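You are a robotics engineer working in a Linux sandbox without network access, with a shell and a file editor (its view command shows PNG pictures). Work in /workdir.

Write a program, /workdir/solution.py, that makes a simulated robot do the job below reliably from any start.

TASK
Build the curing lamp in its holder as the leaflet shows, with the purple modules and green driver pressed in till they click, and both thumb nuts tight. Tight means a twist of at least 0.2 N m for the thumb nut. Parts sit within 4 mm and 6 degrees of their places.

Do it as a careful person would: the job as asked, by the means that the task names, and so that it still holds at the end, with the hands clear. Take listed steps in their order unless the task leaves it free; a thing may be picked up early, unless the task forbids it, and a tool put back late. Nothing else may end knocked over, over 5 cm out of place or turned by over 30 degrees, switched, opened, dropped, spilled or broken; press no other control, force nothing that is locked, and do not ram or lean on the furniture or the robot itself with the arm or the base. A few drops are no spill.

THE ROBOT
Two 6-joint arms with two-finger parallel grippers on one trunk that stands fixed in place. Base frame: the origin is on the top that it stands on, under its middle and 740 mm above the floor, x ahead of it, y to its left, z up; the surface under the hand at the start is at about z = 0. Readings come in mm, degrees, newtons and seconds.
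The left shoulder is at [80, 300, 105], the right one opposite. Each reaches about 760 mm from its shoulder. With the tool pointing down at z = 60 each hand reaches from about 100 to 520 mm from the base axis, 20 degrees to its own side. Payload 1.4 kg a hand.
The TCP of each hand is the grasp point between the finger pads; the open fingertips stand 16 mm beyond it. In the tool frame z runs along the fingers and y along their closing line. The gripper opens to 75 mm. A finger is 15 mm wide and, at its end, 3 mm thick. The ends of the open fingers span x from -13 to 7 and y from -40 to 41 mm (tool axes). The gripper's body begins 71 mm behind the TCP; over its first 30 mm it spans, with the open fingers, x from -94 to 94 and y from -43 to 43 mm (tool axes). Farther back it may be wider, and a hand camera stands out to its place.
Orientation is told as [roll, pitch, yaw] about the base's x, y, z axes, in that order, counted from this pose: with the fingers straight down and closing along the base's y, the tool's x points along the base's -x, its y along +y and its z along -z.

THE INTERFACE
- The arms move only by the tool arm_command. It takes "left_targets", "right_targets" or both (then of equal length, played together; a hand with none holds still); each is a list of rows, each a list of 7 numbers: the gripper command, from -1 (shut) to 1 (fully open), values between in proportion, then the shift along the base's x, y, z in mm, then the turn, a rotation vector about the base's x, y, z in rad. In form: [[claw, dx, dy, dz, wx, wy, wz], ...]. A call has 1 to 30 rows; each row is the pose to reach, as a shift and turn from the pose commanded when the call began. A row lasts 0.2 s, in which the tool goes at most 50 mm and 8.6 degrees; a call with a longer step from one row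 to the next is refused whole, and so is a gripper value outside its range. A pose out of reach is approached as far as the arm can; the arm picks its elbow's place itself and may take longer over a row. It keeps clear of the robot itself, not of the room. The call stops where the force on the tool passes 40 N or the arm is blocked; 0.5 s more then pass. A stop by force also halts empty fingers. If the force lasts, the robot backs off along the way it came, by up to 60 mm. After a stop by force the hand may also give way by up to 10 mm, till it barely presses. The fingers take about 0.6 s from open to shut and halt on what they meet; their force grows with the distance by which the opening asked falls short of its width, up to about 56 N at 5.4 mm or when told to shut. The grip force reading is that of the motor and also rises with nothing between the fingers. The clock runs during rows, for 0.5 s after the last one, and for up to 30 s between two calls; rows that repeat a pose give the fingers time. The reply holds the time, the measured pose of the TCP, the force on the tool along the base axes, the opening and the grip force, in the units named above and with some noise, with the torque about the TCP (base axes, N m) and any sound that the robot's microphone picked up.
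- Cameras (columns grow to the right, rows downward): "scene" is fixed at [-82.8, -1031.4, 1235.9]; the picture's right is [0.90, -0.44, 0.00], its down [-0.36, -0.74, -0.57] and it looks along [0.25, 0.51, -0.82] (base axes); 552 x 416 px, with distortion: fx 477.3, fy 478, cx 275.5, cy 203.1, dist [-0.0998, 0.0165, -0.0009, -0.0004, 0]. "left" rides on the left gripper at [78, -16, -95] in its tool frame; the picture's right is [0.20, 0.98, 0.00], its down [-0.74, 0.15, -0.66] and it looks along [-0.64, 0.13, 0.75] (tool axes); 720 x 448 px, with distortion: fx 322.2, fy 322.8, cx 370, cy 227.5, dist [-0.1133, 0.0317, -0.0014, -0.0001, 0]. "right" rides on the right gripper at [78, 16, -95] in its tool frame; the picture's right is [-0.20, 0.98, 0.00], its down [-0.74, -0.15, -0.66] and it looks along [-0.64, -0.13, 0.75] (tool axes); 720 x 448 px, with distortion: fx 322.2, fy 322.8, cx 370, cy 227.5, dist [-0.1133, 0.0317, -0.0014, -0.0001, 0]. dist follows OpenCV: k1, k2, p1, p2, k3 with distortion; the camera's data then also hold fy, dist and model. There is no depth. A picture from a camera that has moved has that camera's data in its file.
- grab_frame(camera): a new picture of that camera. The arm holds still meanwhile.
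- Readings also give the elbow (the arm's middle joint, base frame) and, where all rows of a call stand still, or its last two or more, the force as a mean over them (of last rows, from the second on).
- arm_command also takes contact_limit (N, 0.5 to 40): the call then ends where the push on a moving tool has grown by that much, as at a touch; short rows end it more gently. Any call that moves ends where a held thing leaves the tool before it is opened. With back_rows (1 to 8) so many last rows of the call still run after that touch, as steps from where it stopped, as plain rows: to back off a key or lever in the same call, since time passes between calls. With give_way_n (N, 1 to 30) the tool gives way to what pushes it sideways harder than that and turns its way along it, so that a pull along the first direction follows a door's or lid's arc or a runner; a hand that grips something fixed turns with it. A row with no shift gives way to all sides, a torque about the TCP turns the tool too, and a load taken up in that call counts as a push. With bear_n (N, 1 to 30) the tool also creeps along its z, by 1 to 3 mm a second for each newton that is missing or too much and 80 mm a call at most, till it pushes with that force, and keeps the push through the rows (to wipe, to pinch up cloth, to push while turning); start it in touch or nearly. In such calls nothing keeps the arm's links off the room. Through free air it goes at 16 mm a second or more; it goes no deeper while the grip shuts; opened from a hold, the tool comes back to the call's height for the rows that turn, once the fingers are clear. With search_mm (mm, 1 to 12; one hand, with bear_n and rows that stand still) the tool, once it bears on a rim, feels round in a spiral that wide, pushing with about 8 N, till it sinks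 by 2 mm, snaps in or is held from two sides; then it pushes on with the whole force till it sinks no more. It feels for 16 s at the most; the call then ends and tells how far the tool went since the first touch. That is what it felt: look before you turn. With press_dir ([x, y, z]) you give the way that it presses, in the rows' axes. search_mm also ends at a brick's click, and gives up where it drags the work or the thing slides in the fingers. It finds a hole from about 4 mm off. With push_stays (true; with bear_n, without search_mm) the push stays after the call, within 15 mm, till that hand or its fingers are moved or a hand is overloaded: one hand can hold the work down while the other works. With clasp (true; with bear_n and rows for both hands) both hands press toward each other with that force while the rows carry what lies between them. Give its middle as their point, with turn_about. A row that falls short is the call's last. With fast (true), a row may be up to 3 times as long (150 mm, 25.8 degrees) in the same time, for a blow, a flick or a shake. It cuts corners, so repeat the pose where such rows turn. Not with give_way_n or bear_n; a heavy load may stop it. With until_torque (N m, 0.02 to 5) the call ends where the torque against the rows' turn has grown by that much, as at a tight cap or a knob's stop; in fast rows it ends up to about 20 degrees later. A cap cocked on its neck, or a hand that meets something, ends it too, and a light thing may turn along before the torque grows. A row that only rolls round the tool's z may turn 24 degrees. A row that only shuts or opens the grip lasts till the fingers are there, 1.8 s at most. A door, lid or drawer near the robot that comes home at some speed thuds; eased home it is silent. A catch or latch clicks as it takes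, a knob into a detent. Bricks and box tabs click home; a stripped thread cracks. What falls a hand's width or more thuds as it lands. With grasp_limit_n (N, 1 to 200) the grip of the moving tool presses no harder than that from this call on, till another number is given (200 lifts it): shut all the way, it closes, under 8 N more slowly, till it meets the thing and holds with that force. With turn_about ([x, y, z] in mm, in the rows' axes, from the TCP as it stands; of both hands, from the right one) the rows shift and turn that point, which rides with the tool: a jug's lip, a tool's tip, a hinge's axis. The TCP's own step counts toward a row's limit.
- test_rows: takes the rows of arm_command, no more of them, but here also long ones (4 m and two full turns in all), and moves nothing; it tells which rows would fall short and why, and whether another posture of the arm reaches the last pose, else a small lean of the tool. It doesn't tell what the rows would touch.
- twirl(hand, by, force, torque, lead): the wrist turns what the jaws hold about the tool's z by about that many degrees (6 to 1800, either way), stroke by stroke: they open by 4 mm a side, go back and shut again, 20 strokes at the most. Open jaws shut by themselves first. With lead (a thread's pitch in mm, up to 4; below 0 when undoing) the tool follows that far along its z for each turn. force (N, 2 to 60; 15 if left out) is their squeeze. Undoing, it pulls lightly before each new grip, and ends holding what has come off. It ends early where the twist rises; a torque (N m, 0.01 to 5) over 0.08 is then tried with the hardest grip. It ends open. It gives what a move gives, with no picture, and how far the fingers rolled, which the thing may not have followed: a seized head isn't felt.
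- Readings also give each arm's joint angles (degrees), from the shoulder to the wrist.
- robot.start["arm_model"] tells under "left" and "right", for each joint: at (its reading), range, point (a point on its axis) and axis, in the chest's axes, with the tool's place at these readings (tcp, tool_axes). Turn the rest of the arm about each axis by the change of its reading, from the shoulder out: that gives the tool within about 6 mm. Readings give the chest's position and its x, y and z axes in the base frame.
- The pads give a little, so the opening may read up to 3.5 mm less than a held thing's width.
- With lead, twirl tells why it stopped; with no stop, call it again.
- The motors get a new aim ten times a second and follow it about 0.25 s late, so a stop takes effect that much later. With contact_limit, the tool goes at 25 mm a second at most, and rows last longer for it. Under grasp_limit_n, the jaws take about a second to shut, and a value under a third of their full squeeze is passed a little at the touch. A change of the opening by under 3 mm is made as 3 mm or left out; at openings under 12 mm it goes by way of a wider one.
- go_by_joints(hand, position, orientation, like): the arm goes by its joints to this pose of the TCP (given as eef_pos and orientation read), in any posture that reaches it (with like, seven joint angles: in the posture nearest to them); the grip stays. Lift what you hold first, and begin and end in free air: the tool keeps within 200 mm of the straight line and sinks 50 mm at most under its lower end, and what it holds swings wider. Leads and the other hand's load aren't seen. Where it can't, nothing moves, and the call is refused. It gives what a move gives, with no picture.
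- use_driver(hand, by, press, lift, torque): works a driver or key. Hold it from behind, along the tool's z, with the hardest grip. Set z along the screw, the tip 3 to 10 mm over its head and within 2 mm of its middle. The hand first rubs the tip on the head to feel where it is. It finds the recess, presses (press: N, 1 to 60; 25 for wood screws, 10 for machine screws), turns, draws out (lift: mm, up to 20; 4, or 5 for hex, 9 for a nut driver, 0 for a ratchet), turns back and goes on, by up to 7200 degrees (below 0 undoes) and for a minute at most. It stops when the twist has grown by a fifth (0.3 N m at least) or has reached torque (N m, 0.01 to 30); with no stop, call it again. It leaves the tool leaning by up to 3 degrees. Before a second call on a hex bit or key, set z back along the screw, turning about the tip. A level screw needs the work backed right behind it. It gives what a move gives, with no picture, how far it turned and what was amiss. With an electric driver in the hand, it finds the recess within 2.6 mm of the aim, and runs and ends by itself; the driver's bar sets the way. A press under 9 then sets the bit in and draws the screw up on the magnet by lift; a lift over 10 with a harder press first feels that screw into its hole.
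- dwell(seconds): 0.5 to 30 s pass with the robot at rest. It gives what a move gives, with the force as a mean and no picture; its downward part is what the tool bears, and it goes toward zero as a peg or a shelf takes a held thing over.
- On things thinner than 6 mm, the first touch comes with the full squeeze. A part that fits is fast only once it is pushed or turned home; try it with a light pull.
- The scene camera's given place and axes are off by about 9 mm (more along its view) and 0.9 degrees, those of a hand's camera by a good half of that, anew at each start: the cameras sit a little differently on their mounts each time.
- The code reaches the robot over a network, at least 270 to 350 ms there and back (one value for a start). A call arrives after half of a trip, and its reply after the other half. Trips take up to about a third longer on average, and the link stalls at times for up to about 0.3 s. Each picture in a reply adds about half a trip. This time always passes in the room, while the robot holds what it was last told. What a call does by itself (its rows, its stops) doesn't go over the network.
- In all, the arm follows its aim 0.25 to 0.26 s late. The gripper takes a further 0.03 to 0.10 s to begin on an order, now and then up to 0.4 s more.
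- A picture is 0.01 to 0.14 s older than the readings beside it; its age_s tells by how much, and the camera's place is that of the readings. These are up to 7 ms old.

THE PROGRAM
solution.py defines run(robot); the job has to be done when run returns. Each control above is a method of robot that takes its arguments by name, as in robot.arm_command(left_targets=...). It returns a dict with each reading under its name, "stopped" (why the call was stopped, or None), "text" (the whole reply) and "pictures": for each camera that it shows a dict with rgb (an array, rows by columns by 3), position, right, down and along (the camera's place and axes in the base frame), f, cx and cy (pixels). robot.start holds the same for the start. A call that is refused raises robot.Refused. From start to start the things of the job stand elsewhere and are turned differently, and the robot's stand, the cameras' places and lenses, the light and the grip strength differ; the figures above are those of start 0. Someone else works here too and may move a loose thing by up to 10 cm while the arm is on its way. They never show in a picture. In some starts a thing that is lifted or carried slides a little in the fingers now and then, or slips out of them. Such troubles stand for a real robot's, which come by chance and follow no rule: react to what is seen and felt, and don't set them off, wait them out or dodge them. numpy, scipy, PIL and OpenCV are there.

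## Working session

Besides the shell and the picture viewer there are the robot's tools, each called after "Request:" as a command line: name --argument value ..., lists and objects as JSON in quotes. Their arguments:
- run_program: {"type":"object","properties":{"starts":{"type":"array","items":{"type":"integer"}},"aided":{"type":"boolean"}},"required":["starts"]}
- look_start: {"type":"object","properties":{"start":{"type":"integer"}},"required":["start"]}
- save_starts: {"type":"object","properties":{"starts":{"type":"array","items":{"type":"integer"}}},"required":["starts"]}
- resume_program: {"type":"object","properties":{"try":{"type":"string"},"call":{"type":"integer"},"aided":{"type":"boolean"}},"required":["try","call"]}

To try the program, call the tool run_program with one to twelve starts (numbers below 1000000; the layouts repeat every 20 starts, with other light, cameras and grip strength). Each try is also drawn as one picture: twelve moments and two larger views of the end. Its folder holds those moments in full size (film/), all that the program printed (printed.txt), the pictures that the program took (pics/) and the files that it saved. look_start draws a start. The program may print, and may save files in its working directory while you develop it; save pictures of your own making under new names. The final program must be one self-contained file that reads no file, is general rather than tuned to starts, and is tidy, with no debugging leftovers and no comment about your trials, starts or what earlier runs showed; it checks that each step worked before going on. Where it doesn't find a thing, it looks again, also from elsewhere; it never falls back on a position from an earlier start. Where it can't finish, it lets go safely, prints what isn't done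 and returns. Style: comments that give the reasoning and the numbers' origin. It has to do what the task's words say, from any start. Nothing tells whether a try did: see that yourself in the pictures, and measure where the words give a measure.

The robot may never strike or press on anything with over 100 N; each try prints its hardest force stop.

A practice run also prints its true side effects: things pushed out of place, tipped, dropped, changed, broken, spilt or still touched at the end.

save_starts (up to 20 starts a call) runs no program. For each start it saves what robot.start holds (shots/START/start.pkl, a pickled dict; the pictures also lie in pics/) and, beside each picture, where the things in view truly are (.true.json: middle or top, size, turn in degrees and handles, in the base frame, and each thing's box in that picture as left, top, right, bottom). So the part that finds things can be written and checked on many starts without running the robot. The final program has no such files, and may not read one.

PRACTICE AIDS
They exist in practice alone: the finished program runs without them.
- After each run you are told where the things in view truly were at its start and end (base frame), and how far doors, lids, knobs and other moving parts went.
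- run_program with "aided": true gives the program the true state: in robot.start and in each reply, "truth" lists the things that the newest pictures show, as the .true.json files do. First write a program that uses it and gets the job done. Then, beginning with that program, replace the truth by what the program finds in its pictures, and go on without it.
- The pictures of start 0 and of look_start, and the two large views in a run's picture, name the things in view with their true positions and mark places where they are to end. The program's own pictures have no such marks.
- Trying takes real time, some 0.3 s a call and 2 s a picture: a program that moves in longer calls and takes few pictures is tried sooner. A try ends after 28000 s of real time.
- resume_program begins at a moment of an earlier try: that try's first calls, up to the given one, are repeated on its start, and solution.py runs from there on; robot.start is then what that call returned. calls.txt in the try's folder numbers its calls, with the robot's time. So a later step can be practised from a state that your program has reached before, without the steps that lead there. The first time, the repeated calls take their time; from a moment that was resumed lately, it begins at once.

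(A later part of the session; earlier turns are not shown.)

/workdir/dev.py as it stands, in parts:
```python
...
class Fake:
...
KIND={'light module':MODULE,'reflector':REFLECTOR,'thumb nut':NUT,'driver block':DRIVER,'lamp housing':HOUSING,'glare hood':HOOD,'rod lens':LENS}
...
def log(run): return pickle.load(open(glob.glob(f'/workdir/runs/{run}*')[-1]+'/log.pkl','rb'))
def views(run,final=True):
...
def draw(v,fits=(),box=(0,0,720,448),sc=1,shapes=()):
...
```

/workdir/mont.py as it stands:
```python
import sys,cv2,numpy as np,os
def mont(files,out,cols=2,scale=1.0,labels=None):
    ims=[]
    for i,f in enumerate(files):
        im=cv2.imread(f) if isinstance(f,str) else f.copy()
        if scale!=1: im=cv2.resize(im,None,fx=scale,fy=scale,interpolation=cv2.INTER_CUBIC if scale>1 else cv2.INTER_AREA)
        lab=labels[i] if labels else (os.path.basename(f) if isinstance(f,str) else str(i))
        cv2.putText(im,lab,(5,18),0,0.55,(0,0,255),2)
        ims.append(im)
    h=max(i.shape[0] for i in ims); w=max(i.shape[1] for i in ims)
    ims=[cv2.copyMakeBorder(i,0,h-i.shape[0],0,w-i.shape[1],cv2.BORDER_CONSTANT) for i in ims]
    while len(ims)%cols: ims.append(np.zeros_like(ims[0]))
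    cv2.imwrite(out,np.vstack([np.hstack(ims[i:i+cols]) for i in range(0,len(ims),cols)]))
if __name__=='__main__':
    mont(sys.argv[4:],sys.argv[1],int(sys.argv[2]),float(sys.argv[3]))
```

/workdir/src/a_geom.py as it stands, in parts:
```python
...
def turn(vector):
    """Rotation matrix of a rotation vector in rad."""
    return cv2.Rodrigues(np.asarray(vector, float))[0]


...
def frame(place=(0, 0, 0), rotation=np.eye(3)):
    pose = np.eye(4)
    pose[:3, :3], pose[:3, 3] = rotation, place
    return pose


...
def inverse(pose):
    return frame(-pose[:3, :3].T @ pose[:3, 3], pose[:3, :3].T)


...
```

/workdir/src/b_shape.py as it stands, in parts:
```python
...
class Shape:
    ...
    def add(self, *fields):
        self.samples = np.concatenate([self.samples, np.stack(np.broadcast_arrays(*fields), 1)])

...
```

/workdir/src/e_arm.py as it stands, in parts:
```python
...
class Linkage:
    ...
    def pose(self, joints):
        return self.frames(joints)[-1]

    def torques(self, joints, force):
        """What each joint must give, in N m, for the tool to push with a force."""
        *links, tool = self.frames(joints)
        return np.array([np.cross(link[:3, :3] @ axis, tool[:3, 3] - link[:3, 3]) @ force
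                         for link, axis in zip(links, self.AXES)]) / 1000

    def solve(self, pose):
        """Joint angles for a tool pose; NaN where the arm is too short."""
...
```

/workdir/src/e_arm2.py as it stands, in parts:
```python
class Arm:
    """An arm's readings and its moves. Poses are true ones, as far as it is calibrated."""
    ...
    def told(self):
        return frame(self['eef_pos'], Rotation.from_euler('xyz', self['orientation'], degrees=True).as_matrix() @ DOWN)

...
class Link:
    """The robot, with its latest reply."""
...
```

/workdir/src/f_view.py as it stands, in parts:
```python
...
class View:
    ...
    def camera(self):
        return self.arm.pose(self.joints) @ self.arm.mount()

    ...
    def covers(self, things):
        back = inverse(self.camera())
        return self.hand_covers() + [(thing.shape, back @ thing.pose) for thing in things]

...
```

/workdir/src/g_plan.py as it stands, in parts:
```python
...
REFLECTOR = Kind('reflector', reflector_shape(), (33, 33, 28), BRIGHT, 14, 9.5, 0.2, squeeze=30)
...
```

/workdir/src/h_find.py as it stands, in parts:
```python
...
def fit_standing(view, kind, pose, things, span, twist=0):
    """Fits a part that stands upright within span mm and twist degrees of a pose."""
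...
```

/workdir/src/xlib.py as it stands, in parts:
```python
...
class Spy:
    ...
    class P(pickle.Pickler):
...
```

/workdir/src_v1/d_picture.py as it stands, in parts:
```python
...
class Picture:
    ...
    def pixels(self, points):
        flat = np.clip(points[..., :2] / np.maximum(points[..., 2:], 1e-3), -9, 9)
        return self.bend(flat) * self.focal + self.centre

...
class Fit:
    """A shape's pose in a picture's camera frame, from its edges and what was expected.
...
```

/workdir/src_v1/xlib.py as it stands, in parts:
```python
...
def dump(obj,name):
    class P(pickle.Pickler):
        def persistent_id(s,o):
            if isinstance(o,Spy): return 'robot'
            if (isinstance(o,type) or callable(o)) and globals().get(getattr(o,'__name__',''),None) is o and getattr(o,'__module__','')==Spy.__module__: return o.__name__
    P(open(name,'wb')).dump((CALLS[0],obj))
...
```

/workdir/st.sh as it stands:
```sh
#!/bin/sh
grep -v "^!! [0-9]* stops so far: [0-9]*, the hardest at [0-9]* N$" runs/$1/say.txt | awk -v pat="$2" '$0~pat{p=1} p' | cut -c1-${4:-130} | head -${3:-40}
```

View /workdir/v/a.png

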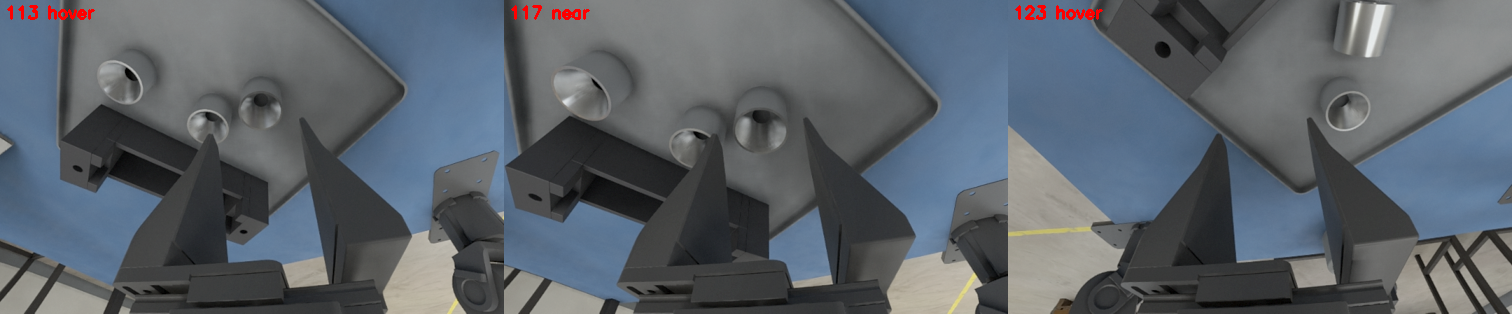

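```bash
cd /workdir && ./st.sh 024_start46 "^== thumb" 30 | tail -22; python - <<'E'
from dev import *
L=log('024_start46')
for l in L:
    if l[0]=='call' and 296<=l[1]<=327:
        r=l[4];print(l[1],l[2][:5],len(l[3].get('right_targets',[])),r['right_eef_pos'],r['right_orientation'],r['right_grip_width'],r['right_contact_force'],(r['stopped'] or '')[:14])
E
```

```text
in hand 0.83 34 [-0.   0.   0.1  0.   0.  -0. ] tip 9.5
lamp 0.84 515 [ 0.4  0.9  0.  -0.  -0.   0.2]
aligned [-0.  -2.7  4.5]
in hand 0.88 36 [-0.  0.  0.  0.  0. -0.] tip 9.5
lamp 0.84 516 [ 0.2 -1.2 -0.   0.  -0.  -0.2]
aligned [-0.1 -0.2  4.2]
sink -2 [ 0.5 -0.2 -0.5] [ 4.2 -1.   6.5]
caught 0.82 [ 0.6 -0.2 -0.4]
started 165 [ 0.1  0.7 -1. ] [-0.4 -0.3  0.1]
pull 0.39 [ 1.   1.5 -4.7]
lamp 0.77 337 [ 0.9 -0.1 -0.1 -0.   0.  -0.5]
seated 0.83 50 [-0.3  0.8  0.  -0.1  0.   0. ] ('TRUE', [311.0, -353.0, 120.0], -159.0, 0, 112.0)
stroke right 0 245 call 279 t 697.7 cpu 228
lamp 0.73 368 [-1.2  0.   0.9 -0.1  0.   0.2]
turned 0.08 [ 4.2 -1.   1.2] 25.4
turned 0.08 [0.2 0.9 0.7] 25.3
turned 0.06 [ 4.7 -0.4  1.8] 25.3
turned 0.05 [-0.5  0.   0.8] 25.3
turned 0.04 [ 2.3  0.  -0.3] 25.0
turned 0.07 [ 0.3 -0.2  0.5] 25.0
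turned 0.08 [ 3.5 -0.5  1.3] 25.0
!! 313 stopped in row 13 (right hand): the held thing left the tool; the commanded pose is now the measured one
296 arm_c 2 [310.8, -353.8, 125.1] [4.5, -2.4, 108.2] 25.3 [2.8, -0.2, 1.7] 
297 arm_c 13 [315.0, -346.3, 126.0] [-5.8, -0.9, -130.7] 25.3 [-0.5, 0.0, 0.8] 
298 arm_c 2 [314.9, -347.1, 126.3] [-5.8, -0.9, -131.3] 36.2 [2.1, -0.5, 0.9] 
299 arm_c 13 [313.0, -352.7, 125.4] [3.7, -2.3, 108.0] 36.2 [3.7, -0.2, 1.8] 
300 arm_c 2 [310.4, -353.6, 124.9] [4.1, -2.3, 108.2] 25.1 [0.7, 1.6, 1.2] 
301 arm_c 13 [314.2, -347.6, 125.9] [-5.8, -0.9, -130.8] 25.0 [2.3, 0.0, -0.3] 
302 arm_c 2 [314.2, -348.0, 126.3] [-5.6, -0.9, -131.2] 36.0 [2.0, -0.3, -0.9] 
303 arm_c 13 [311.9, -352.8, 125.8] [3.8, -2.3, 108.2] 36.0 [2.3, 0.5, 1.4] 
304 arm_c 2 [310.2, -353.4, 125.6] [4.2, -2.4, 108.3] 25.0 [0.7, 1.1, 0.7] 
305 arm_c 13 [314.1, -347.4, 126.5] [-5.8, -1.1, -130.9] 25.0 [0.3, -0.2, 0.5] 
306 arm_c 2 [314.1, -347.8, 126.5] [-5.8, -1.1, -131.0] 35.8 [0.8, -0.2, -0.2] 
307 arm_c 13 [312.7, -354.0, 125.5] [3.7, -2.4, 108.1] 35.8 [1.6, 1.5, -0.7] 
308 arm_c 2 [310.9, -354.5, 125.7] [4.2, -2.3, 108.1] 25.0 [0.3, 0.1, -0.3] 
309 arm_c 13 [315.1, -346.3, 126.5] [-5.5, -0.6, -131.0] 25.0 [3.5, -0.5, 1.3] 
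310 arm_c 2 [315.0, -346.6, 126.5] [-5.5, -0.6, -131.0] 36.0 [1.6, -0.1, 0.5] 
311 arm_c 13 [313.6, -352.7, 125.0] [4.0, -2.3, 108.3] 36.0 [3.6, -1.0, 2.2] 
312 arm_c 2 [310.8, -353.7, 125.6] [4.3, -2.4, 108.2] 25.0 [2.6, 1.2, 2.2] 
313 arm_c 13 [297.9, -361.6, 124.8] [-5.9, -6.4, -131.6] 0.0 [0.1, -0.4, -0.1] stopped in row
314 arm_c 2 [298.7, -360.6, 124.9] [-5.9, -6.0, -131.7] 36.0 [-0.1, 0.6, -0.1] 
315 arm_c 13 [313.6, -349.6, 127.2] [4.5, -1.6, 108.5] 36.0 [3.2, 0.1, 1.0] 
316 arm_c 2 [310.3, -350.2, 127.5] [5.2, -1.6, 108.4] 25.3 [2.3, -0.5, 2.3] 
317 arm_c 13 [304.9, -365.6, 127.3] [-4.4, -5.2, -121.2] 0.0 [-0.3, -0.1, 0.5] stopped in row
318 arm_c 2 [306.0, -364.1, 127.4] [-4.4, -4.7, -121.2] 36.0 [-0.4, 0.0, 0.9] 
319 arm_c 13 [314.0, -349.0, 126.8] [4.2, -1.5, 108.5] 36.0 [2.3, 0.1, 0.9] 
320 arm_c 2 [309.8, -349.9, 126.5] [5.2, -1.6, 108.5] 25.3 [2.2, -0.4, 2.3] 
321 arm_c 13 [328.1, -353.0, 130.8] [-0.1, 2.2, -22.8] 0.0 [-1.2, 0.0, 0.2] stopped in row
322 arm_c 2 [328.3, -354.1, 131.0] [-0.3, 2.0, -22.7] 36.0 [-0.5, 0.5, -0.1] 
323 arm_c 18 [312.7, -351.9, 127.3] [4.0, -2.4, 108.4] 36.0 [2.9, 0.0, 1.4] 
324 arm_c 2 [309.5, -353.0, 127.7] [4.7, -2.5, 108.2] 25.3 [3.6, 0.4, 2.5] 
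325 arm_c 13 [312.1, -348.1, 127.8] [-4.7, -1.5, -128.8] 25.0 [3.8, -2.4, 2.6] 
326 arm_c 2 [313.0, -348.5, 128.1] [-4.7, -1.4, -130.6] 35.8 [-0.2, 0.6, 1.1] 
327 arm_c 13 [312.1, -352.4, 127.3] [4.0, -2.4, 108.2] 35.8 [3.8, -0.1, 1.4] 
```

```bash
cd /workdir && cat > t16.py <<'E'
from dev import *
R=[]
for run in sorted(glob.glob('runs/024*')):
    run=run[5:];L=log(run);link=Link(Fake(L[0][1]));cmd={a.side:a.told() for a in link.arms};bad=set();load={}
    pics=[l for l in L if l[0]=='pic']
    for l in L:
        if l[0]!='call' or l[2]!='arm_command': continue
        link.reply=l[4]
        for a in link.arms:
            rows=l[3].get(a.side+'_targets')
            if rows is None: continue
            b=cmd[a.side];P=[frame(b[:3,3]+r[1:4],turn(r[4:])@b[:3,:3]) for r in rows];cmd[a.side]=P[-1]
            if l[4]['stopped'] or 'out of reach' in l[4]['text']: bad.add(a.side)
            if a.side in bad or len(P)<10: continue
            J=np.array([a.linkage.solve(p) for p in P[-8:]])
            if np.abs((J[6]-J[0])-a.APPROACH).max()<.1 and np.abs(J[7]-J[6]).max()<.01:
                m=a.linkage.solve(a.told());held=a['grip_force']>5
                w=0
                if held: w=[KIND[p[3]['load'][0]].weight for p in pics if p[3]['load'] and p[3]['call']<l[1]][-1]
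                if abs(a['contact_force'][2])>3.5: continue
                lag=(J[-1]-a.linkage.torques(m,w*Z)/a.STIFFNESS-m)*np.sign(a.APPROACH)
                R.append([int(run[-2:]),a.side=='left',l[1],w,np.linalg.norm((a.told()[:3,3]-a.linkage.foot)[:2]),*lag,*m])
R=np.array(R);pickle.dump(R,open('lag.pkl','wb'))
for s,h in sorted({(r[0],r[1]) for r in R}):
    A=R[(R[:,0]==s)&(R[:,1]==h)];print(int(s),int(h),len(A),A[:,5:11].mean(0),A[:,5:11].std(0))
lagm=Arm.LAG+Arm.LAG_BY_REACH*R[:,4:5]/1000;E=R[:,5:11]-lagm
print('resid',E.mean(0),E.std(0))
same=(R[1:,0]==R[:-1,0])&(R[1:,1]==R[:-1,1]);near=same&(np.abs(R[1:,11:]-R[:-1,11:]).max(1)<4)
for n,k in (('near',near),('far',same&~near)): print(n,k.sum(),np.array([np.corrcoef(E[1:][k,j],E[:-1][k,j])[0,1] for j in range(6)]))
for j in range(6): print(j,np.linalg.lstsq(np.c_[np.ones(len(R)),R[:,4]/1000,R[:,3]],R[:,5+j],rcond=None)[0])
E
python t16.py; cat runs/02[04]*/say.txt | awk '/^==/{k=$2} /^in hand/{gsub(/[\[\]]/," "); if($5*$5+$7*$7>9||$9*$9>6) print k,$0}' | cut -c1-80
cat runs/024*/say.txt | python -c "
import sys,numpy as np,collections
D=collections.defaultdict(list)
for l in sys.stdin:
    w=l.split()
    if w[0]=='==':k=w[1]
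    if w[0]=='refit':D[k,'refit'+w[1]].append((float(w[2]),float(w[4])))
    if w[0]=='seated':D[k,'seated'].append((float(w[1]),int(w[2])))
    if w[:2]==['in','hand']:D[k,'held'].append((float(w[2]),int(w[3])))
for k in sorted(D):
    A=np.array(D[k]);print(k,len(A),np.sort(A[:,0])[:4],np.median(A[:,0]).round(2),np.sort(A[:,1])[:4],np.median(A[:,1]).round(2))"
```

```text
40 0 68 [0.25 0.43 0.33 0.35 0.25 0.23] [0.1  0.16 0.19 0.16 0.15 0.18]
41 0 14 [0.21 0.44 0.3  0.23 0.42 0.27] [0.1  0.14 0.17 0.13 0.13 0.23]
42 0 20 [0.2  0.45 0.3  0.24 0.41 0.31] [0.14 0.17 0.18 0.18 0.17 0.19]
42 1 39 [0.26 0.5  0.34 0.25 0.43 0.25] [0.12 0.21 0.24 0.2  0.18 0.18]
43 0 46 [0.3  0.49 0.43 0.4  0.46 0.43] [0.1  0.22 0.22 0.18 0.15 0.19]
44 0 35 [0.28 0.48 0.24 0.46 0.44 0.42] [0.11 0.26 0.35 0.24 0.14 0.18]
44 1 36 [0.2  0.4  0.3  0.35 0.3  0.24] [0.14 0.15 0.23 0.25 0.13 0.23]
46 0 56 [0.13 0.39 0.3  0.23 0.42 0.28] [0.15 0.22 0.29 0.23 0.16 0.25]
47 0 56 [0.22 0.43 0.49 0.4  0.47 0.35] [0.12 0.19 0.26 0.17 0.15 0.2 ]
48 0 57 [0.2  0.53 0.09 0.1  0.33 0.26] [0.12 0.21 0.27 0.23 0.18 0.19]
52 0 26 [0.21 0.59 0.16 0.24 0.33 0.36] [0.12 0.18 0.34 0.24 0.16 0.17]
52 1 29 [0.25 0.46 0.11 0.09 0.43 0.4 ] [0.12 0.24 0.46 0.27 0.16 0.14]
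53 0 58 [0.24 0.37 0.13 0.06 0.43 0.33] [0.13 0.2  0.44 0.27 0.16 0.17]
57 0 56 [0.21 0.56 0.28 0.33 0.39 0.33] [0.11 0.18 0.24 0.19 0.15 0.17]
58 0 11 [0.21 0.46 0.24 0.23 0.37 0.24] [0.13 0.16 0.15 0.14 0.18 0.13]
58 1 33 [0.3  0.33 0.43 0.31 0.43 0.46] [0.12 0.18 0.18 0.15 0.17 0.18]
resid [-0.01  0.03  0.01  0.05 -0.01  0.02] [0.13 0.19 0.3  0.24 0.17 0.2 ]
near 377 [0.25 0.33 0.33 0.43 0.27 0.16]
far 239 [0.15 0.1  0.22 0.26 0.15 0.09]
0 [0.19 0.13 0.  ]
1 [ 0.13  1.02 -0.01]
2 [ 0.52 -0.78  0.04]
3 [ 0.35 -0.28  0.04]
4 [0.36 0.09 0.  ]
5 [ 0.33 -0.01 -0.01]
thumb in hand 0.68 27  -3.1 -0.   4.3  0.   0.2 -0.   tip 11.0
thumb in hand 0.36 14  -3.5 -0.2 -5.6 -0.1 -0.1 -0.   tip 5.4
thumb in hand 0.44 17  -1.5 -0.2 -8.5 -0.1 -0.3 -0.   tip 2.5
rod in hand 0.92 80  14.5  0.2 -0.1  0.1  0.7  0.1  tip 3.5
thumb in hand 0.42 16  -1.6 -0.2 -8.7 -0.1 -0.  -0.   tip 0.6
thumb in hand 0.64 25  -2.6  0.   2.1  0.  -0.4 -0.   tip 8.7
reflector in hand 0.97 112   2.  -0.2 -1.1 -0.  -3.1  0.   tip 14.0
reflector in hand 0.95 110   1.1 -0.   0.5 -0.1 -2.9 -0.   tip 15.6
hood in hand 0.95 225   1.9  0.1  6.6  0.3 -1.4 -0.2  tip 15.7
thumb in hand 0.87 33  -3.3 -0.2  3.6 -0.1 -1.   0.   tip 11.3
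hood in hand 0.68 178  -10.9   0.    2.3   0.1  -0.6   0.7  tip 9.6
housing in hand 0.89 195  -0.7 -0.  -0.5 -0.   5.2  0.1  tip 14.5
housing in hand 0.88 175  -0.7 -0.  -0.5  0.   5.3  0.   tip 14.2
housing in hand 0.86 135  -0.6  0.  -0.5 -0.   4.4  0.   tip 14.0
housing in hand 0.71 115  -1.6 -0.1 -2.6  0.   2.8  0.1  tip 14.0
reflector in hand 0.96 114   1.3 -0.1  6.  -0.1 -3.6 -0.   tip 19.4
reflector in hand 0.93 112  -0.3 -0.  -3.9 -0.4 -0.2  0.   tip 9.1
rod in hand 0.72 76  -6.8 -0.   2.   0.1  1.8  0.5  tip 6.7
rod in hand 0.84 91   5.   0.2 -1.6  0.1 -1.2 -0.2  tip 5.7
thumb in hand 0.75 30  -0.2  0.   5.8  0.  -0.7  0.   tip 12.4
rod in hand 0.76 80  -8.   0.2  3.2  0.   1.1 -0.2  tip 7.1
rod in hand 0.89 96   6.1 -0.  -3.8  0.1  3.7  0.4  tip 5.5
('driver', 'held') 34 [0.93 0.93 0.94 0.94] 0.98 [176. 177. 178. 179.] 185.5
('driver', 'refit20') 12 [1. 1. 1. 1.] 1.0 [0.94 0.97 0.97 0.97] 0.97
('driver', 'refit3') 12 [1. 1. 1. 1.] 1.0 [0.97 0.97 0.97 0.97] 0.97
('driver', 'seated') 12 [0.99 1.   1.   1.  ] 1.0 [187. 189. 189. 189.] 189.0
('hood', 'held') 55 [0.67 0.67 0.67 0.68] 0.89 [172. 173. 173. 173.] 211.0
('hood', 'refit20') 11 [0.8  0.86 0.89 0.9 ] 0.97 [0.72 0.73 0.75 0.78] 0.93
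('hood', 'refit3') 11 [0.56 0.69 0.71 0.86] 0.87 [0.   0.16 0.41 0.74] 0.76
('hood', 'seated') 8 [0.78 0.86 0.88 0.88] 0.88 [219. 227. 228. 230.] 230.0
('housing', 'held') 51 [0.46 0.46 0.47 0.71] 0.88 [ 73.  73.  74. 115.] 174.0
('housing', 'refit20') 11 [0.8  0.81 0.82 0.82] 0.85 [0.65 0.69 0.74 0.74] 0.74
('housing', 'refit3') 11 [0.79 0.79 0.8  0.82] 0.82 [0.3  0.36 0.38 0.38] 0.57
('housing', 'seated') 10 [0.79 0.91 0.91 0.92] 0.92 [129. 130. 141. 143.] 145.0
('light', 'held') 101 [0.75 0.87 0.91 0.92] 1.0 [40. 46. 47. 47.] 53.0
('light', 'refit20') 36 [0.93 0.95 0.96 0.96] 0.99 [0.82 0.82 0.82 0.83] 0.91
('light', 'refit3') 36 [0.92 0.93 0.95 0.95] 0.98 [0.76 0.8  0.8  0.8 ] 0.9
('light', 'seated') 36 [0.97 0.97 0.98 0.98] 1.0 [51. 54. 56. 56.] 58.0
('reflector', 'held') 113 [0.79 0.81 0.81 0.82] 0.92 [90. 92. 93. 94.] 106.0
('reflector', 'refit20') 47 [0.14 0.18 0.32 0.34] 0.79 [0.   0.   0.04 0.1 ] 0.62
('reflector', 'refit3') 36 [0.64 0.74 0.74 0.77] 0.84 [0.32 0.5  0.62 0.62] 0.69
('reflector', 'seated') 35 [0.75 0.85 0.86 0.87] 0.93 [102. 116. 116. 120.] 129.0
('rod', 'held') 35 [0.72 0.72 0.74 0.76] 0.87 [76. 79. 79. 80.] 92.0
('rod', 'refit20') 10 [0.8  0.8  0.86 0.86] 0.88 [0.67 0.7  0.71 0.71] 0.73
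('rod', 'refit3') 10 [0.9  0.91 0.92 0.93] 0.93 [0.   0.   0.5  0.64] 0.69
('rod', 'seated') 10 [0.71 0.73 0.74 0.78] 0.84 [ 94.  97. 100. 103.] 115.5
('thumb', 'held') 53 [0.75 0.75 0.78 0.79] 0.85 [30. 30. 30. 30.] 34.0
('thumb', 'refit20') 18 [0.18 0.83 0.85 0.85] 0.88 [0.   0.62 0.71 0.71] 0.76
('thumb', 'refit3') 17 [0.07 0.73 0.77 0.78] 0.82 [0.   0.5  0.56 0.58] 0.69
('thumb', 'seated') 16 [0.73 0.75 0.75 0.75] 0.79 [44. 45. 45. 45.] 47.5
```

```bash
cd /workdir && grep -l "in hand 0.4[67]" runs/024*/say.txt; cat > t17.py <<'E'
from dev import *
ims=[]
for run in ('024_start52','024_start43'):
  for v in views(run):
    if v.kind is REFLECTOR and v.tag=='hover' and len(ims)<(4 if run[-2:]=='52' else 5):
        P=min([p for n,p in v.d['loose'] if n=='reflector'],key=lambda p:np.linalg.norm((p-v.arm.pose(v.joints))[:2,3]))
        f=fit_standing(v,REFLECTOR,P,[v.lamp],20,6);g=Fit(v.picture,REFLECTOR.shape,inverse(v.camera())@P,(6,6,5,1,1,.01),v.covers([]),6);print(v.call,f.share,g.share)
        c=v.picture.pixels(f.pose[:3,3]).astype(int);box=(c[0]-50,c[1]-35,c[0]+50,c[1]+65)
        ims.append(np.vstack([draw(v,[],box,2.6),draw(v,[f],box,2.6),draw(v,[g],box,2.6)]))
mont(ims,'v/a.png',5)
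E
python t17.py
```

```text
runs/024_start43/say.txt
123 0.5273972602739726 0.7808219178082192
126 0.3219178082191781 0.7054794520547946
129 0.9178082191780822 0.9178082191780822
155 0.4931506849315068 0.7945205479452054
115 0.5205479452054794 0.684931506849315
```

View /workdir/v/a.png

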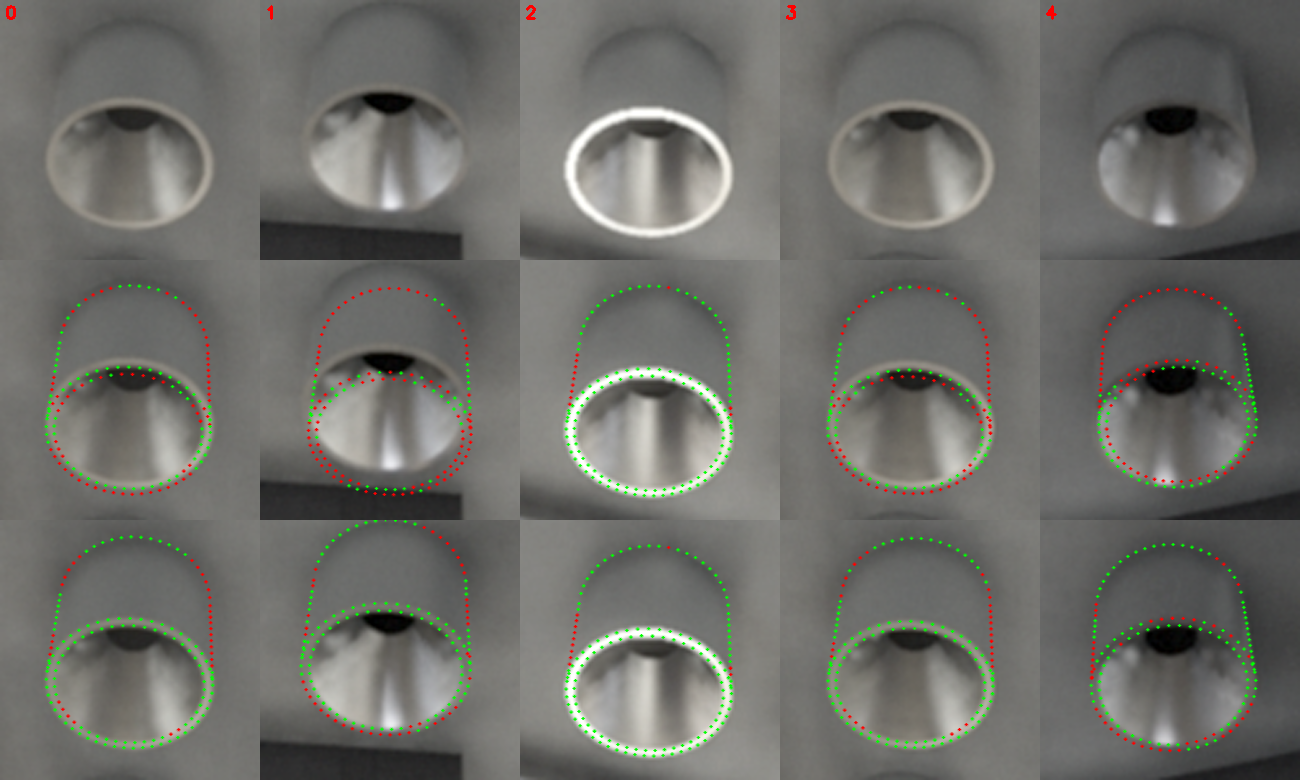

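```bash
cd /workdir && ls && wc -l src/*.py && cat src/a_geom.py src/b_shape.py src/c_parts.py
```

```text
__pycache__
a1.py
ba1.pkl
ba_base.py
base.txt
bun.py
cal1.py
cal2.pkl
cal2.py
cal2_cams.pkl
cal3.py
cal4.py
chk.py
crop.py
det.pkl
dev.py
ed.py
edge0.py
fing.pkl
fing.py
fing2.py
kcal0.py
kin0.py
lag.pkl
lag1.py
layouts.json
mk.py
mk.sh
mkx.sh
mont.py
pf.py
pics
pv.py
runs
shapes_dev.py
shots
show.py
solution.py
src
src_v1
st.sh
start0
t1.py
t10.py
t11.py
t12.py
t13.py
t14.py
t15.py
t16.py
t17.py
t2.py
t3.py
t4.py
t5.py
t6.py
t7.py
t8.py
t9.py
t_link.py
v
vis0.py
    87 src/a_geom.py
   173 src/b_shape.py
   147 src/c_parts.py
   146 src/d_picture.py
    25 src/e1.py
    47 src/e2.py
    86 src/e_arm.py
   201 src/e_arm2.py
    32 src/explib.py
   170 src/f_view.py
   116 src/g_plan.py
   119 src/h_find.py
   469 src/i_job.py
    31 src/kin0.py
    38 src/x1.py
    14 src/x2.py
    96 src/x3.py
    17 src/x4.py
    48 src/xlib.py
  2062 total
from functools import cached_property, lru_cache
from itertools import permutations

import cv2
import numpy as np
from scipy.spatial import ConvexHull
from scipy.spatial.transform import Rotation

# ---------------------------------------------------------------------------
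# Rigid frames (4 x 4 matrices, millimetres)
# ---------------------------------------------------------------------------

X, Y, Z = np.eye(3)
DEG = np.pi / 180


def turn(vector):
    """Rotation matrix of a rotation vector in rad."""
    return cv2.Rodrigues(np.asarray(vector, float))[0]


def turn_vector(rotation):
    return Rotation.from_matrix(rotation).as_rotvec()


def frame(place=(0, 0, 0), rotation=np.eye(3)):
    pose = np.eye(4)
    pose[:3, :3], pose[:3, 3] = rotation, place
    return pose


def upright(place, yaw=0.0):
    return frame(place, turn(Z * yaw * DEG))


def inverse(pose):
    return frame(-pose[:3, :3].T @ pose[:3, 3], pose[:3, :3].T)


def apply(pose, points):
    return np.asarray(points, float) @ pose[:3, :3].T + pose[:3, 3]


def nudge(step):
    """Frame of a small step: three shifts in mm and three turns in degrees."""
    return frame(step[:3], turn(np.asarray(step[3:], float) * DEG))


def step_of(pose):
    return np.r_[pose[:3, 3], turn_vector(pose[:3, :3]) / DEG]


def carry(pose):
    """Matrix that takes a small step in the pose's own axes to the same step in its parent's."""
    rotation = pose[:3, :3]
    lever = np.cross(pose[:3, 3], rotation.T).T * DEG
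    return np.block([[rotation, lever], [np.zeros((3, 3)), rotation]])


def shifted(pose, shift):
    return frame(pose[:3, 3] + shift, pose[:3, :3])


def yaw_of(pose):
    return np.arctan2(pose[1, 0] - pose[0, 1], pose[0, 0] + pose[1, 1]) / DEG


def bearing(vector):
    return np.arctan2(vector[1], vector[0]) / DEG


def tilt_of(pose):
    return np.arccos(np.clip(pose[2, 2], -1, 1)) / DEG


def wrap(angle, period=360):
    return (angle + period / 2) % period - period / 2


def unit(vector):
    return vector / (np.linalg.norm(vector, axis=-1, keepdims=True) + 1e-12)


def dot(a, b):
    return np.sum(a * b, axis=-1)


# ---------------------------------------------------------------------------
# Shapes: what a thing fills, and the edges by which a camera knows it
# ---------------------------------------------------------------------------

# Colour weights (red, green, blue). An edge names the weights whose sum rises
# as one steps over it, out of the thing or the mark.
DARK = np.array([1, 1, 1]) / 3
BRIGHT = -DARK
GOLD = np.array([-0.5, -0.3, 0.8])
ORANGE = np.array([-0.8, 0.0, 0.8])
PURPLE = np.array([-0.5, 1.0, -0.5])
GREEN = np.array([0.6, -1.0, 0.4])
ON_BLUE = np.array([-0.8, 0.0, 0.8])
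PALE = np.array([0.0, -0.2, -0.8])
ANY = np.zeros(3)  # a step of either sign and any colour


class Shape:
    """Convex solids and sample points on edges, in the thing's own frame.

    A sample has a place, a tangent, an outward direction, the normals of the
    two faces that meet there, and colour weights. It shows as an outline where
    just one of the faces is turned to the eye. A mark on a face gives that
    face's normal and a zero vector, so the same rule serves for both.
    """

    def __init__(self, spacing=4.0, one_colour=True):
        self.spacing, self.one_colour = spacing, one_colour
        self.samples = np.zeros((0, 6, 3))
        self.solids = []
        self.corners = []
        self.rollers = []

    def add(self, *fields):
        self.samples = np.concatenate([self.samples, np.stack(np.broadcast_arrays(*fields), 1)])

    def line(self, start, end, face, other, colour, out=None):
        start, end = np.array(start, float), np.array(end, float)
        length = np.linalg.norm(end - start)
        count = max(2, int(length / self.spacing))
        margin = min(0.3, 1.5 / length)  # corners are blurred in a picture
        along = np.linspace(margin, 1 - margin, count)[:, None]
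        out = face + other if out is None else out
        self.add(start + along * (end - start), (end - start) / length, out, face, other, colour)

    def circle(self, middle, radius, colour, face=Z, hollow=False, mark=False):
        """The edge between a flat face and a round wall, or a round mark."""
        count = max(12, int(2 * np.pi * radius / self.spacing))
        angle = np.arange(count)[:, None] * 2 * np.pi / count
        first = Z if abs(face[2]) < 0.5 else Y
        radial = np.cos(angle) * np.cross(first, face) + np.sin(angle) * first
        wall = -radial if hollow else radial
        self.add(middle + radius * radial, np.cross(face, radial), wall if mark else wall + face,
                 face, 0 * wall if mark else wall, colour)

    def rectangle(self, middle, half, colour, face=Z, hollow=False, mark=False):
        """The same for a level rectangle."""
        for out, across in ((X, Y), (-X, Y), (Y, X), (-Y, X)):
            centre = middle + out * (np.abs(out[:2]) @ half)
            reach = across * (across[:2] @ half)
            wall = -out if hollow else out
            self.line(centre - reach, centre + reach, face, 0 * wall if mark else wall, colour,
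                      wall if mark else None)

    def fill(self, corners, colour=None):
        """Adds the convex hull of the corners as a solid, and with a colour its edges too."""
        corners = np.array(corners, float)
        hull = ConvexHull(corners)
        planes = hull.equations
        self.solids.append(planes[np.unique(planes.round(4) + 0.0, axis=0, return_index=True)[1]])
        self.corners.append(corners)
        if colour is None:
            return
        for face, neighbours in enumerate(hull.neighbors):
            for opposite, other in enumerate(neighbours):
                if other > face and planes[face, :3] @ planes[other, :3] < 0.9999:
                    start, end = corners[np.sort(np.delete(hull.simplices[face], opposite))]
                    self.line(start, end, planes[face, :3], planes[other, :3], colour)

    def box(self, low, high, colour=None):
        self.fill([np.where(pick, high, low) for pick in np.ndindex(2, 2, 2)], colour)

    def roller(self, start, end, radius, colour=None, ends=True, solid=True):
        """A cylinder. Where its sides show depends on the eye, so they are kept apart."""
        start, end = np.array(start, float), np.array(end, float)
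        axis = unit(end - start)
        if solid:
            angle = np.arange(12)[:, None] * np.pi / 6
            first = Z if abs(axis[2]) < 0.5 else Y
            ring = radius * (np.cos(angle) * np.cross(first, axis) + np.sin(angle) * first)
            self.fill(np.r_[start + ring, end + ring])
        if colour is not None:
            self.rollers.append((start, end, radius, colour))
            if ends:
                self.circle(start, radius, colour, -axis)
                self.circle(end, radius, colour, axis)

    def seen_from(self, eye):
        """Samples that show from this eye: places, tangents, outward directions, colours."""
        sides = Shape(self.spacing)
        for start, end, radius, colour in self.rollers:
            axis = unit(end - start)
            across = eye - start - axis * dot(eye - start, axis)
            share = min(radius / np.linalg.norm(across), 1.0)
            toward = unit(across)
            for sign in (-1, 1):
                out = share * toward + sign * np.sqrt(1 - share ** 2) * np.cross(axis, toward)
                sides.line(start + radius * out, end + radius * out, toward, -toward, colour, out)
        place, tangent, out, face, other, colour = np.concatenate([self.samples, sides.samples]).transpose(1, 0, 2)
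        keep = (dot(face, eye - place) > 0) != (dot(other, eye - place) > 0)
        place, tangent, out, face, other, colour = (a[keep] for a in (place, tangent, out, face, other, colour))
        # A mark only needs a free view. On a thing of one colour an outline also
        # needs something else behind it, or it has no contrast.
        mark = ~other.any(axis=1) | (not self.one_colour)
        beside = unit(np.cross(tangent, eye - place))
        beside *= np.sign(dot(beside, out))[:, None]
        probe = np.where(mark[:, None], place + 0.5 * unit(eye - place), place + beside)
        keep = ~self.blocks(eye, probe, np.where(mark, 1.0, 9.0))
        return place[keep], tangent[keep], beside[keep], colour[keep]

    def blocks(self, eye, points, reach=1.0, margin=0.0):
        """Whether the line of sight to each point (reach: how far along it) meets a solid."""
        hidden = np.zeros(len(points), bool)
        for planes in self.solids:
            room = margin - planes[:, :3] @ eye - planes[:, 3]
            rate = (points - eye) @ planes[:, :3].T
            cross = room / np.where(np.abs(rate) < 1e-9, 1e-9, rate)
            enter = np.where(rate <= -1e-9, cross, 0).max(axis=1, initial=0)
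            leave = np.where(rate > -1e-9, cross, np.inf).min(axis=1)
            hidden |= enter < np.minimum(leave, reach)
        return hidden

    @cached_property
    def points(self):
        """Corners and points on edges, for checks of clearance."""
        return np.concatenate(self.corners + [self.samples[:, 0]])

    def distance(self, points):
        """Distance of points from the solids; below zero inside, and never too large."""
        return np.min([(points @ planes[:, :3].T + planes[:, 3]).max(axis=-1) for planes in self.solids], axis=0)


class Assembly:
    """Several shapes that act as one. members lists (shape, pose)."""

    def __init__(self, *members):
        self.members = list(members)

    def seen_from(self, eye):
        found = []
        for member in self.members:
            shape, pose = member
            place, tangent, out, colour = shape.seen_from(apply(inverse(pose), eye))
            place = apply(pose, place)
            keep = ~Assembly(*(other for other in self.members if other is not member)).blocks(eye, place, margin=0.3)
            found.append([a[keep] for a in (place, tangent @ pose[:3, :3].T, out @ pose[:3, :3].T, colour)])
        return [np.concatenate(field) for field in zip(*found)]

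    def blocks(self, eye, points, margin=0.0):
        hidden = np.zeros(len(points), bool)
        for shape, pose in self.members:
            back = inverse(pose)
            hidden |= shape.blocks(apply(back, eye), apply(back, points), margin=margin)
        return hidden

    @property
    def points(self):
        return np.concatenate([apply(pose, shape.points) for shape, pose in self.members])

    def distance(self, points):
        return np.min([shape.distance(apply(inverse(pose), points)) for shape, pose in self.members], axis=0)


# ---------------------------------------------------------------------------
# The lamp, its parts and the hand. Sizes are measured from the hand cameras'
# pictures. A part's origin is the middle of its foot, with y along its length.
# ---------------------------------------------------------------------------

DECK = 45.7                     # top of the finned base above the table
TRAY_FLOOR = 4.0
MIDDLE = 25.0                   # middle socket, from the middle of the base
SOCKETS = (MIDDLE - 40, MIDDLE, MIDDLE + 40)
STUDS = (MIDDLE - 78, MIDDLE + 78)
STUD_TOP = 113.0
DRIVER_SOCKET = -100.0


def at(x, y, z):
    return np.array([x, y, z], float)


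def lamp_shape(holder):
    shape = Shape(3, one_colour=False)
    shape.box((-27.3, -124, 5), (27.3, 124, DECK - 0.1))
    shape.box((-44.5, -159.5, 0.3), (44.5, 159.5, 5))
    for y in SOCKETS:
        middle = at(0, y, DECK)
        for radius, hollow in ((7.83, False), (4.76, True)):
            shape.circle(middle + 0.2 * Z, radius, GOLD, hollow=hollow, mark=True)
        for radius, hollow in ((15.96, False), (12.75, True)):
            shape.circle(middle, radius, DARK, -Z, hollow)
            shape.circle(middle + 3.5 * Z, radius, DARK, Z, hollow)
    middle = at(0, DRIVER_SOCKET, DECK)
    for half, hollow in (((25.67, 16.5), False), ((22.85, 14.03), True)):
        shape.rectangle(middle, np.array(half), DARK, -Z, hollow)
        shape.rectangle(middle + 4.6 * Z, np.array(half), DARK, Z, hollow)
    for x in (-10.5, 10.5):
        shape.rectangle(middle + at(x, 0, 0.2), np.array([2.42, 6.9]), GOLD, mark=True)
    for y in STUDS:
        shape.roller((0, y, DECK), (0, y, STUD_TOP), 2.95, ANY, ends=False)
        shape.circle(at(0, y, STUD_TOP), 2.6, ANY)
    if holder:
        shape.spacing = 6
        shape.rectangle(5.4 * Z, np.array([45.0, 159.85]), ON_BLUE)
        shape.rectangle(0 * Z, np.array([45.0, 159.85]), ON_BLUE, -Z)
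    return shape


def holder_shape():
    """Roughly what the empty lamp hides."""
    shape = Shape()
    shape.box((-45, -160, 0), (45, 160, 6))
    shape.box((-38, -138, 0), (38, 138, 22))
    shape.box((-30, -126, 0), (30, 126, DECK + 4))
    return shape


def module_shape():
    shape = Shape(2)
    shape.roller(0.8 * Z, 13.1 * Z, 11.81, PURPLE)  # the outline lies on the chamfers
    shape.circle(13.9 * Z, 8.53, BRIGHT, mark=True)
    return shape


def reflector_shape():
    shape = Shape(2)
    shape.roller(0 * Z, 27.8 * Z, 16.5, ANY, ends=False)
    shape.circle(-0.4 * Z, 16.5, ANY, -Z)
    for radius in (16.5, 14.9):
        shape.circle(27.85 * Z, radius, ANY, mark=True)
    return shape


def nut_shape():
    shape = Shape(2)
    shape.roller(0 * Z, 6.2 * Z, 7.0)
    shape.roller(6.2 * Z, 15.45 * Z, 13.0, ANY)  # it mirrors what is round it
    shape.circle(15.5 * Z, 3.4, DARK, mark=True)
    return shape


def driver_shape():
    shape = Shape(2.5)
    shape.box((-21.6, -12.6, 0.7), (21.6, 12.6, 35.65), GREEN)  # the outline lies on the rounded edges
    for slot in range(-3, 4):
        shape.rectangle(at(5 * slot, 0, 36.2), np.array([1.0, 9.0]), DARK, mark=True)
    return shape


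def housing_shape():
    shape = Shape(3)
    for side in (-1, 1):
        shape.box((-24.95, side * 68.2, 0), (24.95, side * 91.9, 56), DARK)
        shape.box((-24.95, side * 61.15, 0), (24.95, side * 68.2, 37.25), DARK)
        shape.box((side * 20, -61.15, 0), (side * 24.95, 61.15, 35.3), DARK)
        for cheek in (-1, 1):
            shape.box((cheek * 10.8, side * 61.15, 37.25), (cheek * 24.95, side * 68.2, 56), DARK)
        shape.circle(at(0, side * 78, 56), 3.96, DARK, mark=True)
    return shape


def hood_shape():
    shape = Shape(3)
    for side in (-1, 1):
        shape.box((-24.9, side * 58, 19.45), (24.9, side * 91.9, 23.85), ORANGE)
        shape.box((side * 12, -58, 19.45), (side * 24.9, 58, 23.85), ORANGE)
        shape.box((side * 20.8, -59.2, 0), (side * 25, 59.2, 19.45), ORANGE)
        shape.circle(at(0, side * 78, 23.85), 3.86, DARK, mark=True)
    return shape


def lens_shape():
    shape = Shape(2)
    shape.roller((0, -66.7, 10), (0, 66.7, 10), 9.86, PALE)
    return shape


def finger_shape(opening):
    """Both fingers in the tool's frame: wedges whose side toward the camera is upright."""
    shape = Shape(1.5)
    # Cross sections: z, the two ends in x, and the two faces in y beyond half the opening.
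    sections = ((15.95, (6.2, -5.7), (-0.1, 2.8)), (-10.7, (6.2, -29.1), (0.7, 7.55)),
                (-48.0, (6.2, -62.3), (3.25, 23.1)))
    for side in (-1, 1):
        corners = [[(x, side * (opening / 2 + y), z) for x in xs for y in ys] for z, xs, ys in sections]
        shape.fill(corners[0] + corners[1], DARK)
        shape.fill(corners[1] + corners[2], DARK)
    x, _, z = shape.samples[:, 0].T
    shape.samples = shape.samples[(z > -47) & (x > -42) & (np.abs(z + 10.7) > 0.01)]  # the rest is hidden
    return shape


@lru_cache(maxsize=None)
def hand_shape(opening):
    """The fingers with their slides, the gripper's body and the wrist."""
    shape = finger_shape(opening)
    for side in (-1, 1):
        shape.box((-72, side * opening / 2, -47), (8, side * (opening / 2 + 27), -62))
    shape.box((-94, -66, -60), (10, 66, -110))
    shape.box((-94, -50, -110), (10, 50, -270))
    return shape


def camera_shape():
    shape = Shape()
    shape.fill([(x, y, z) for x, z in ((10, -110), (62, -105), (95, -79), (110, -98), (77, -135), (10, -150))
                for y in (-42, 42)])
    return shape
```

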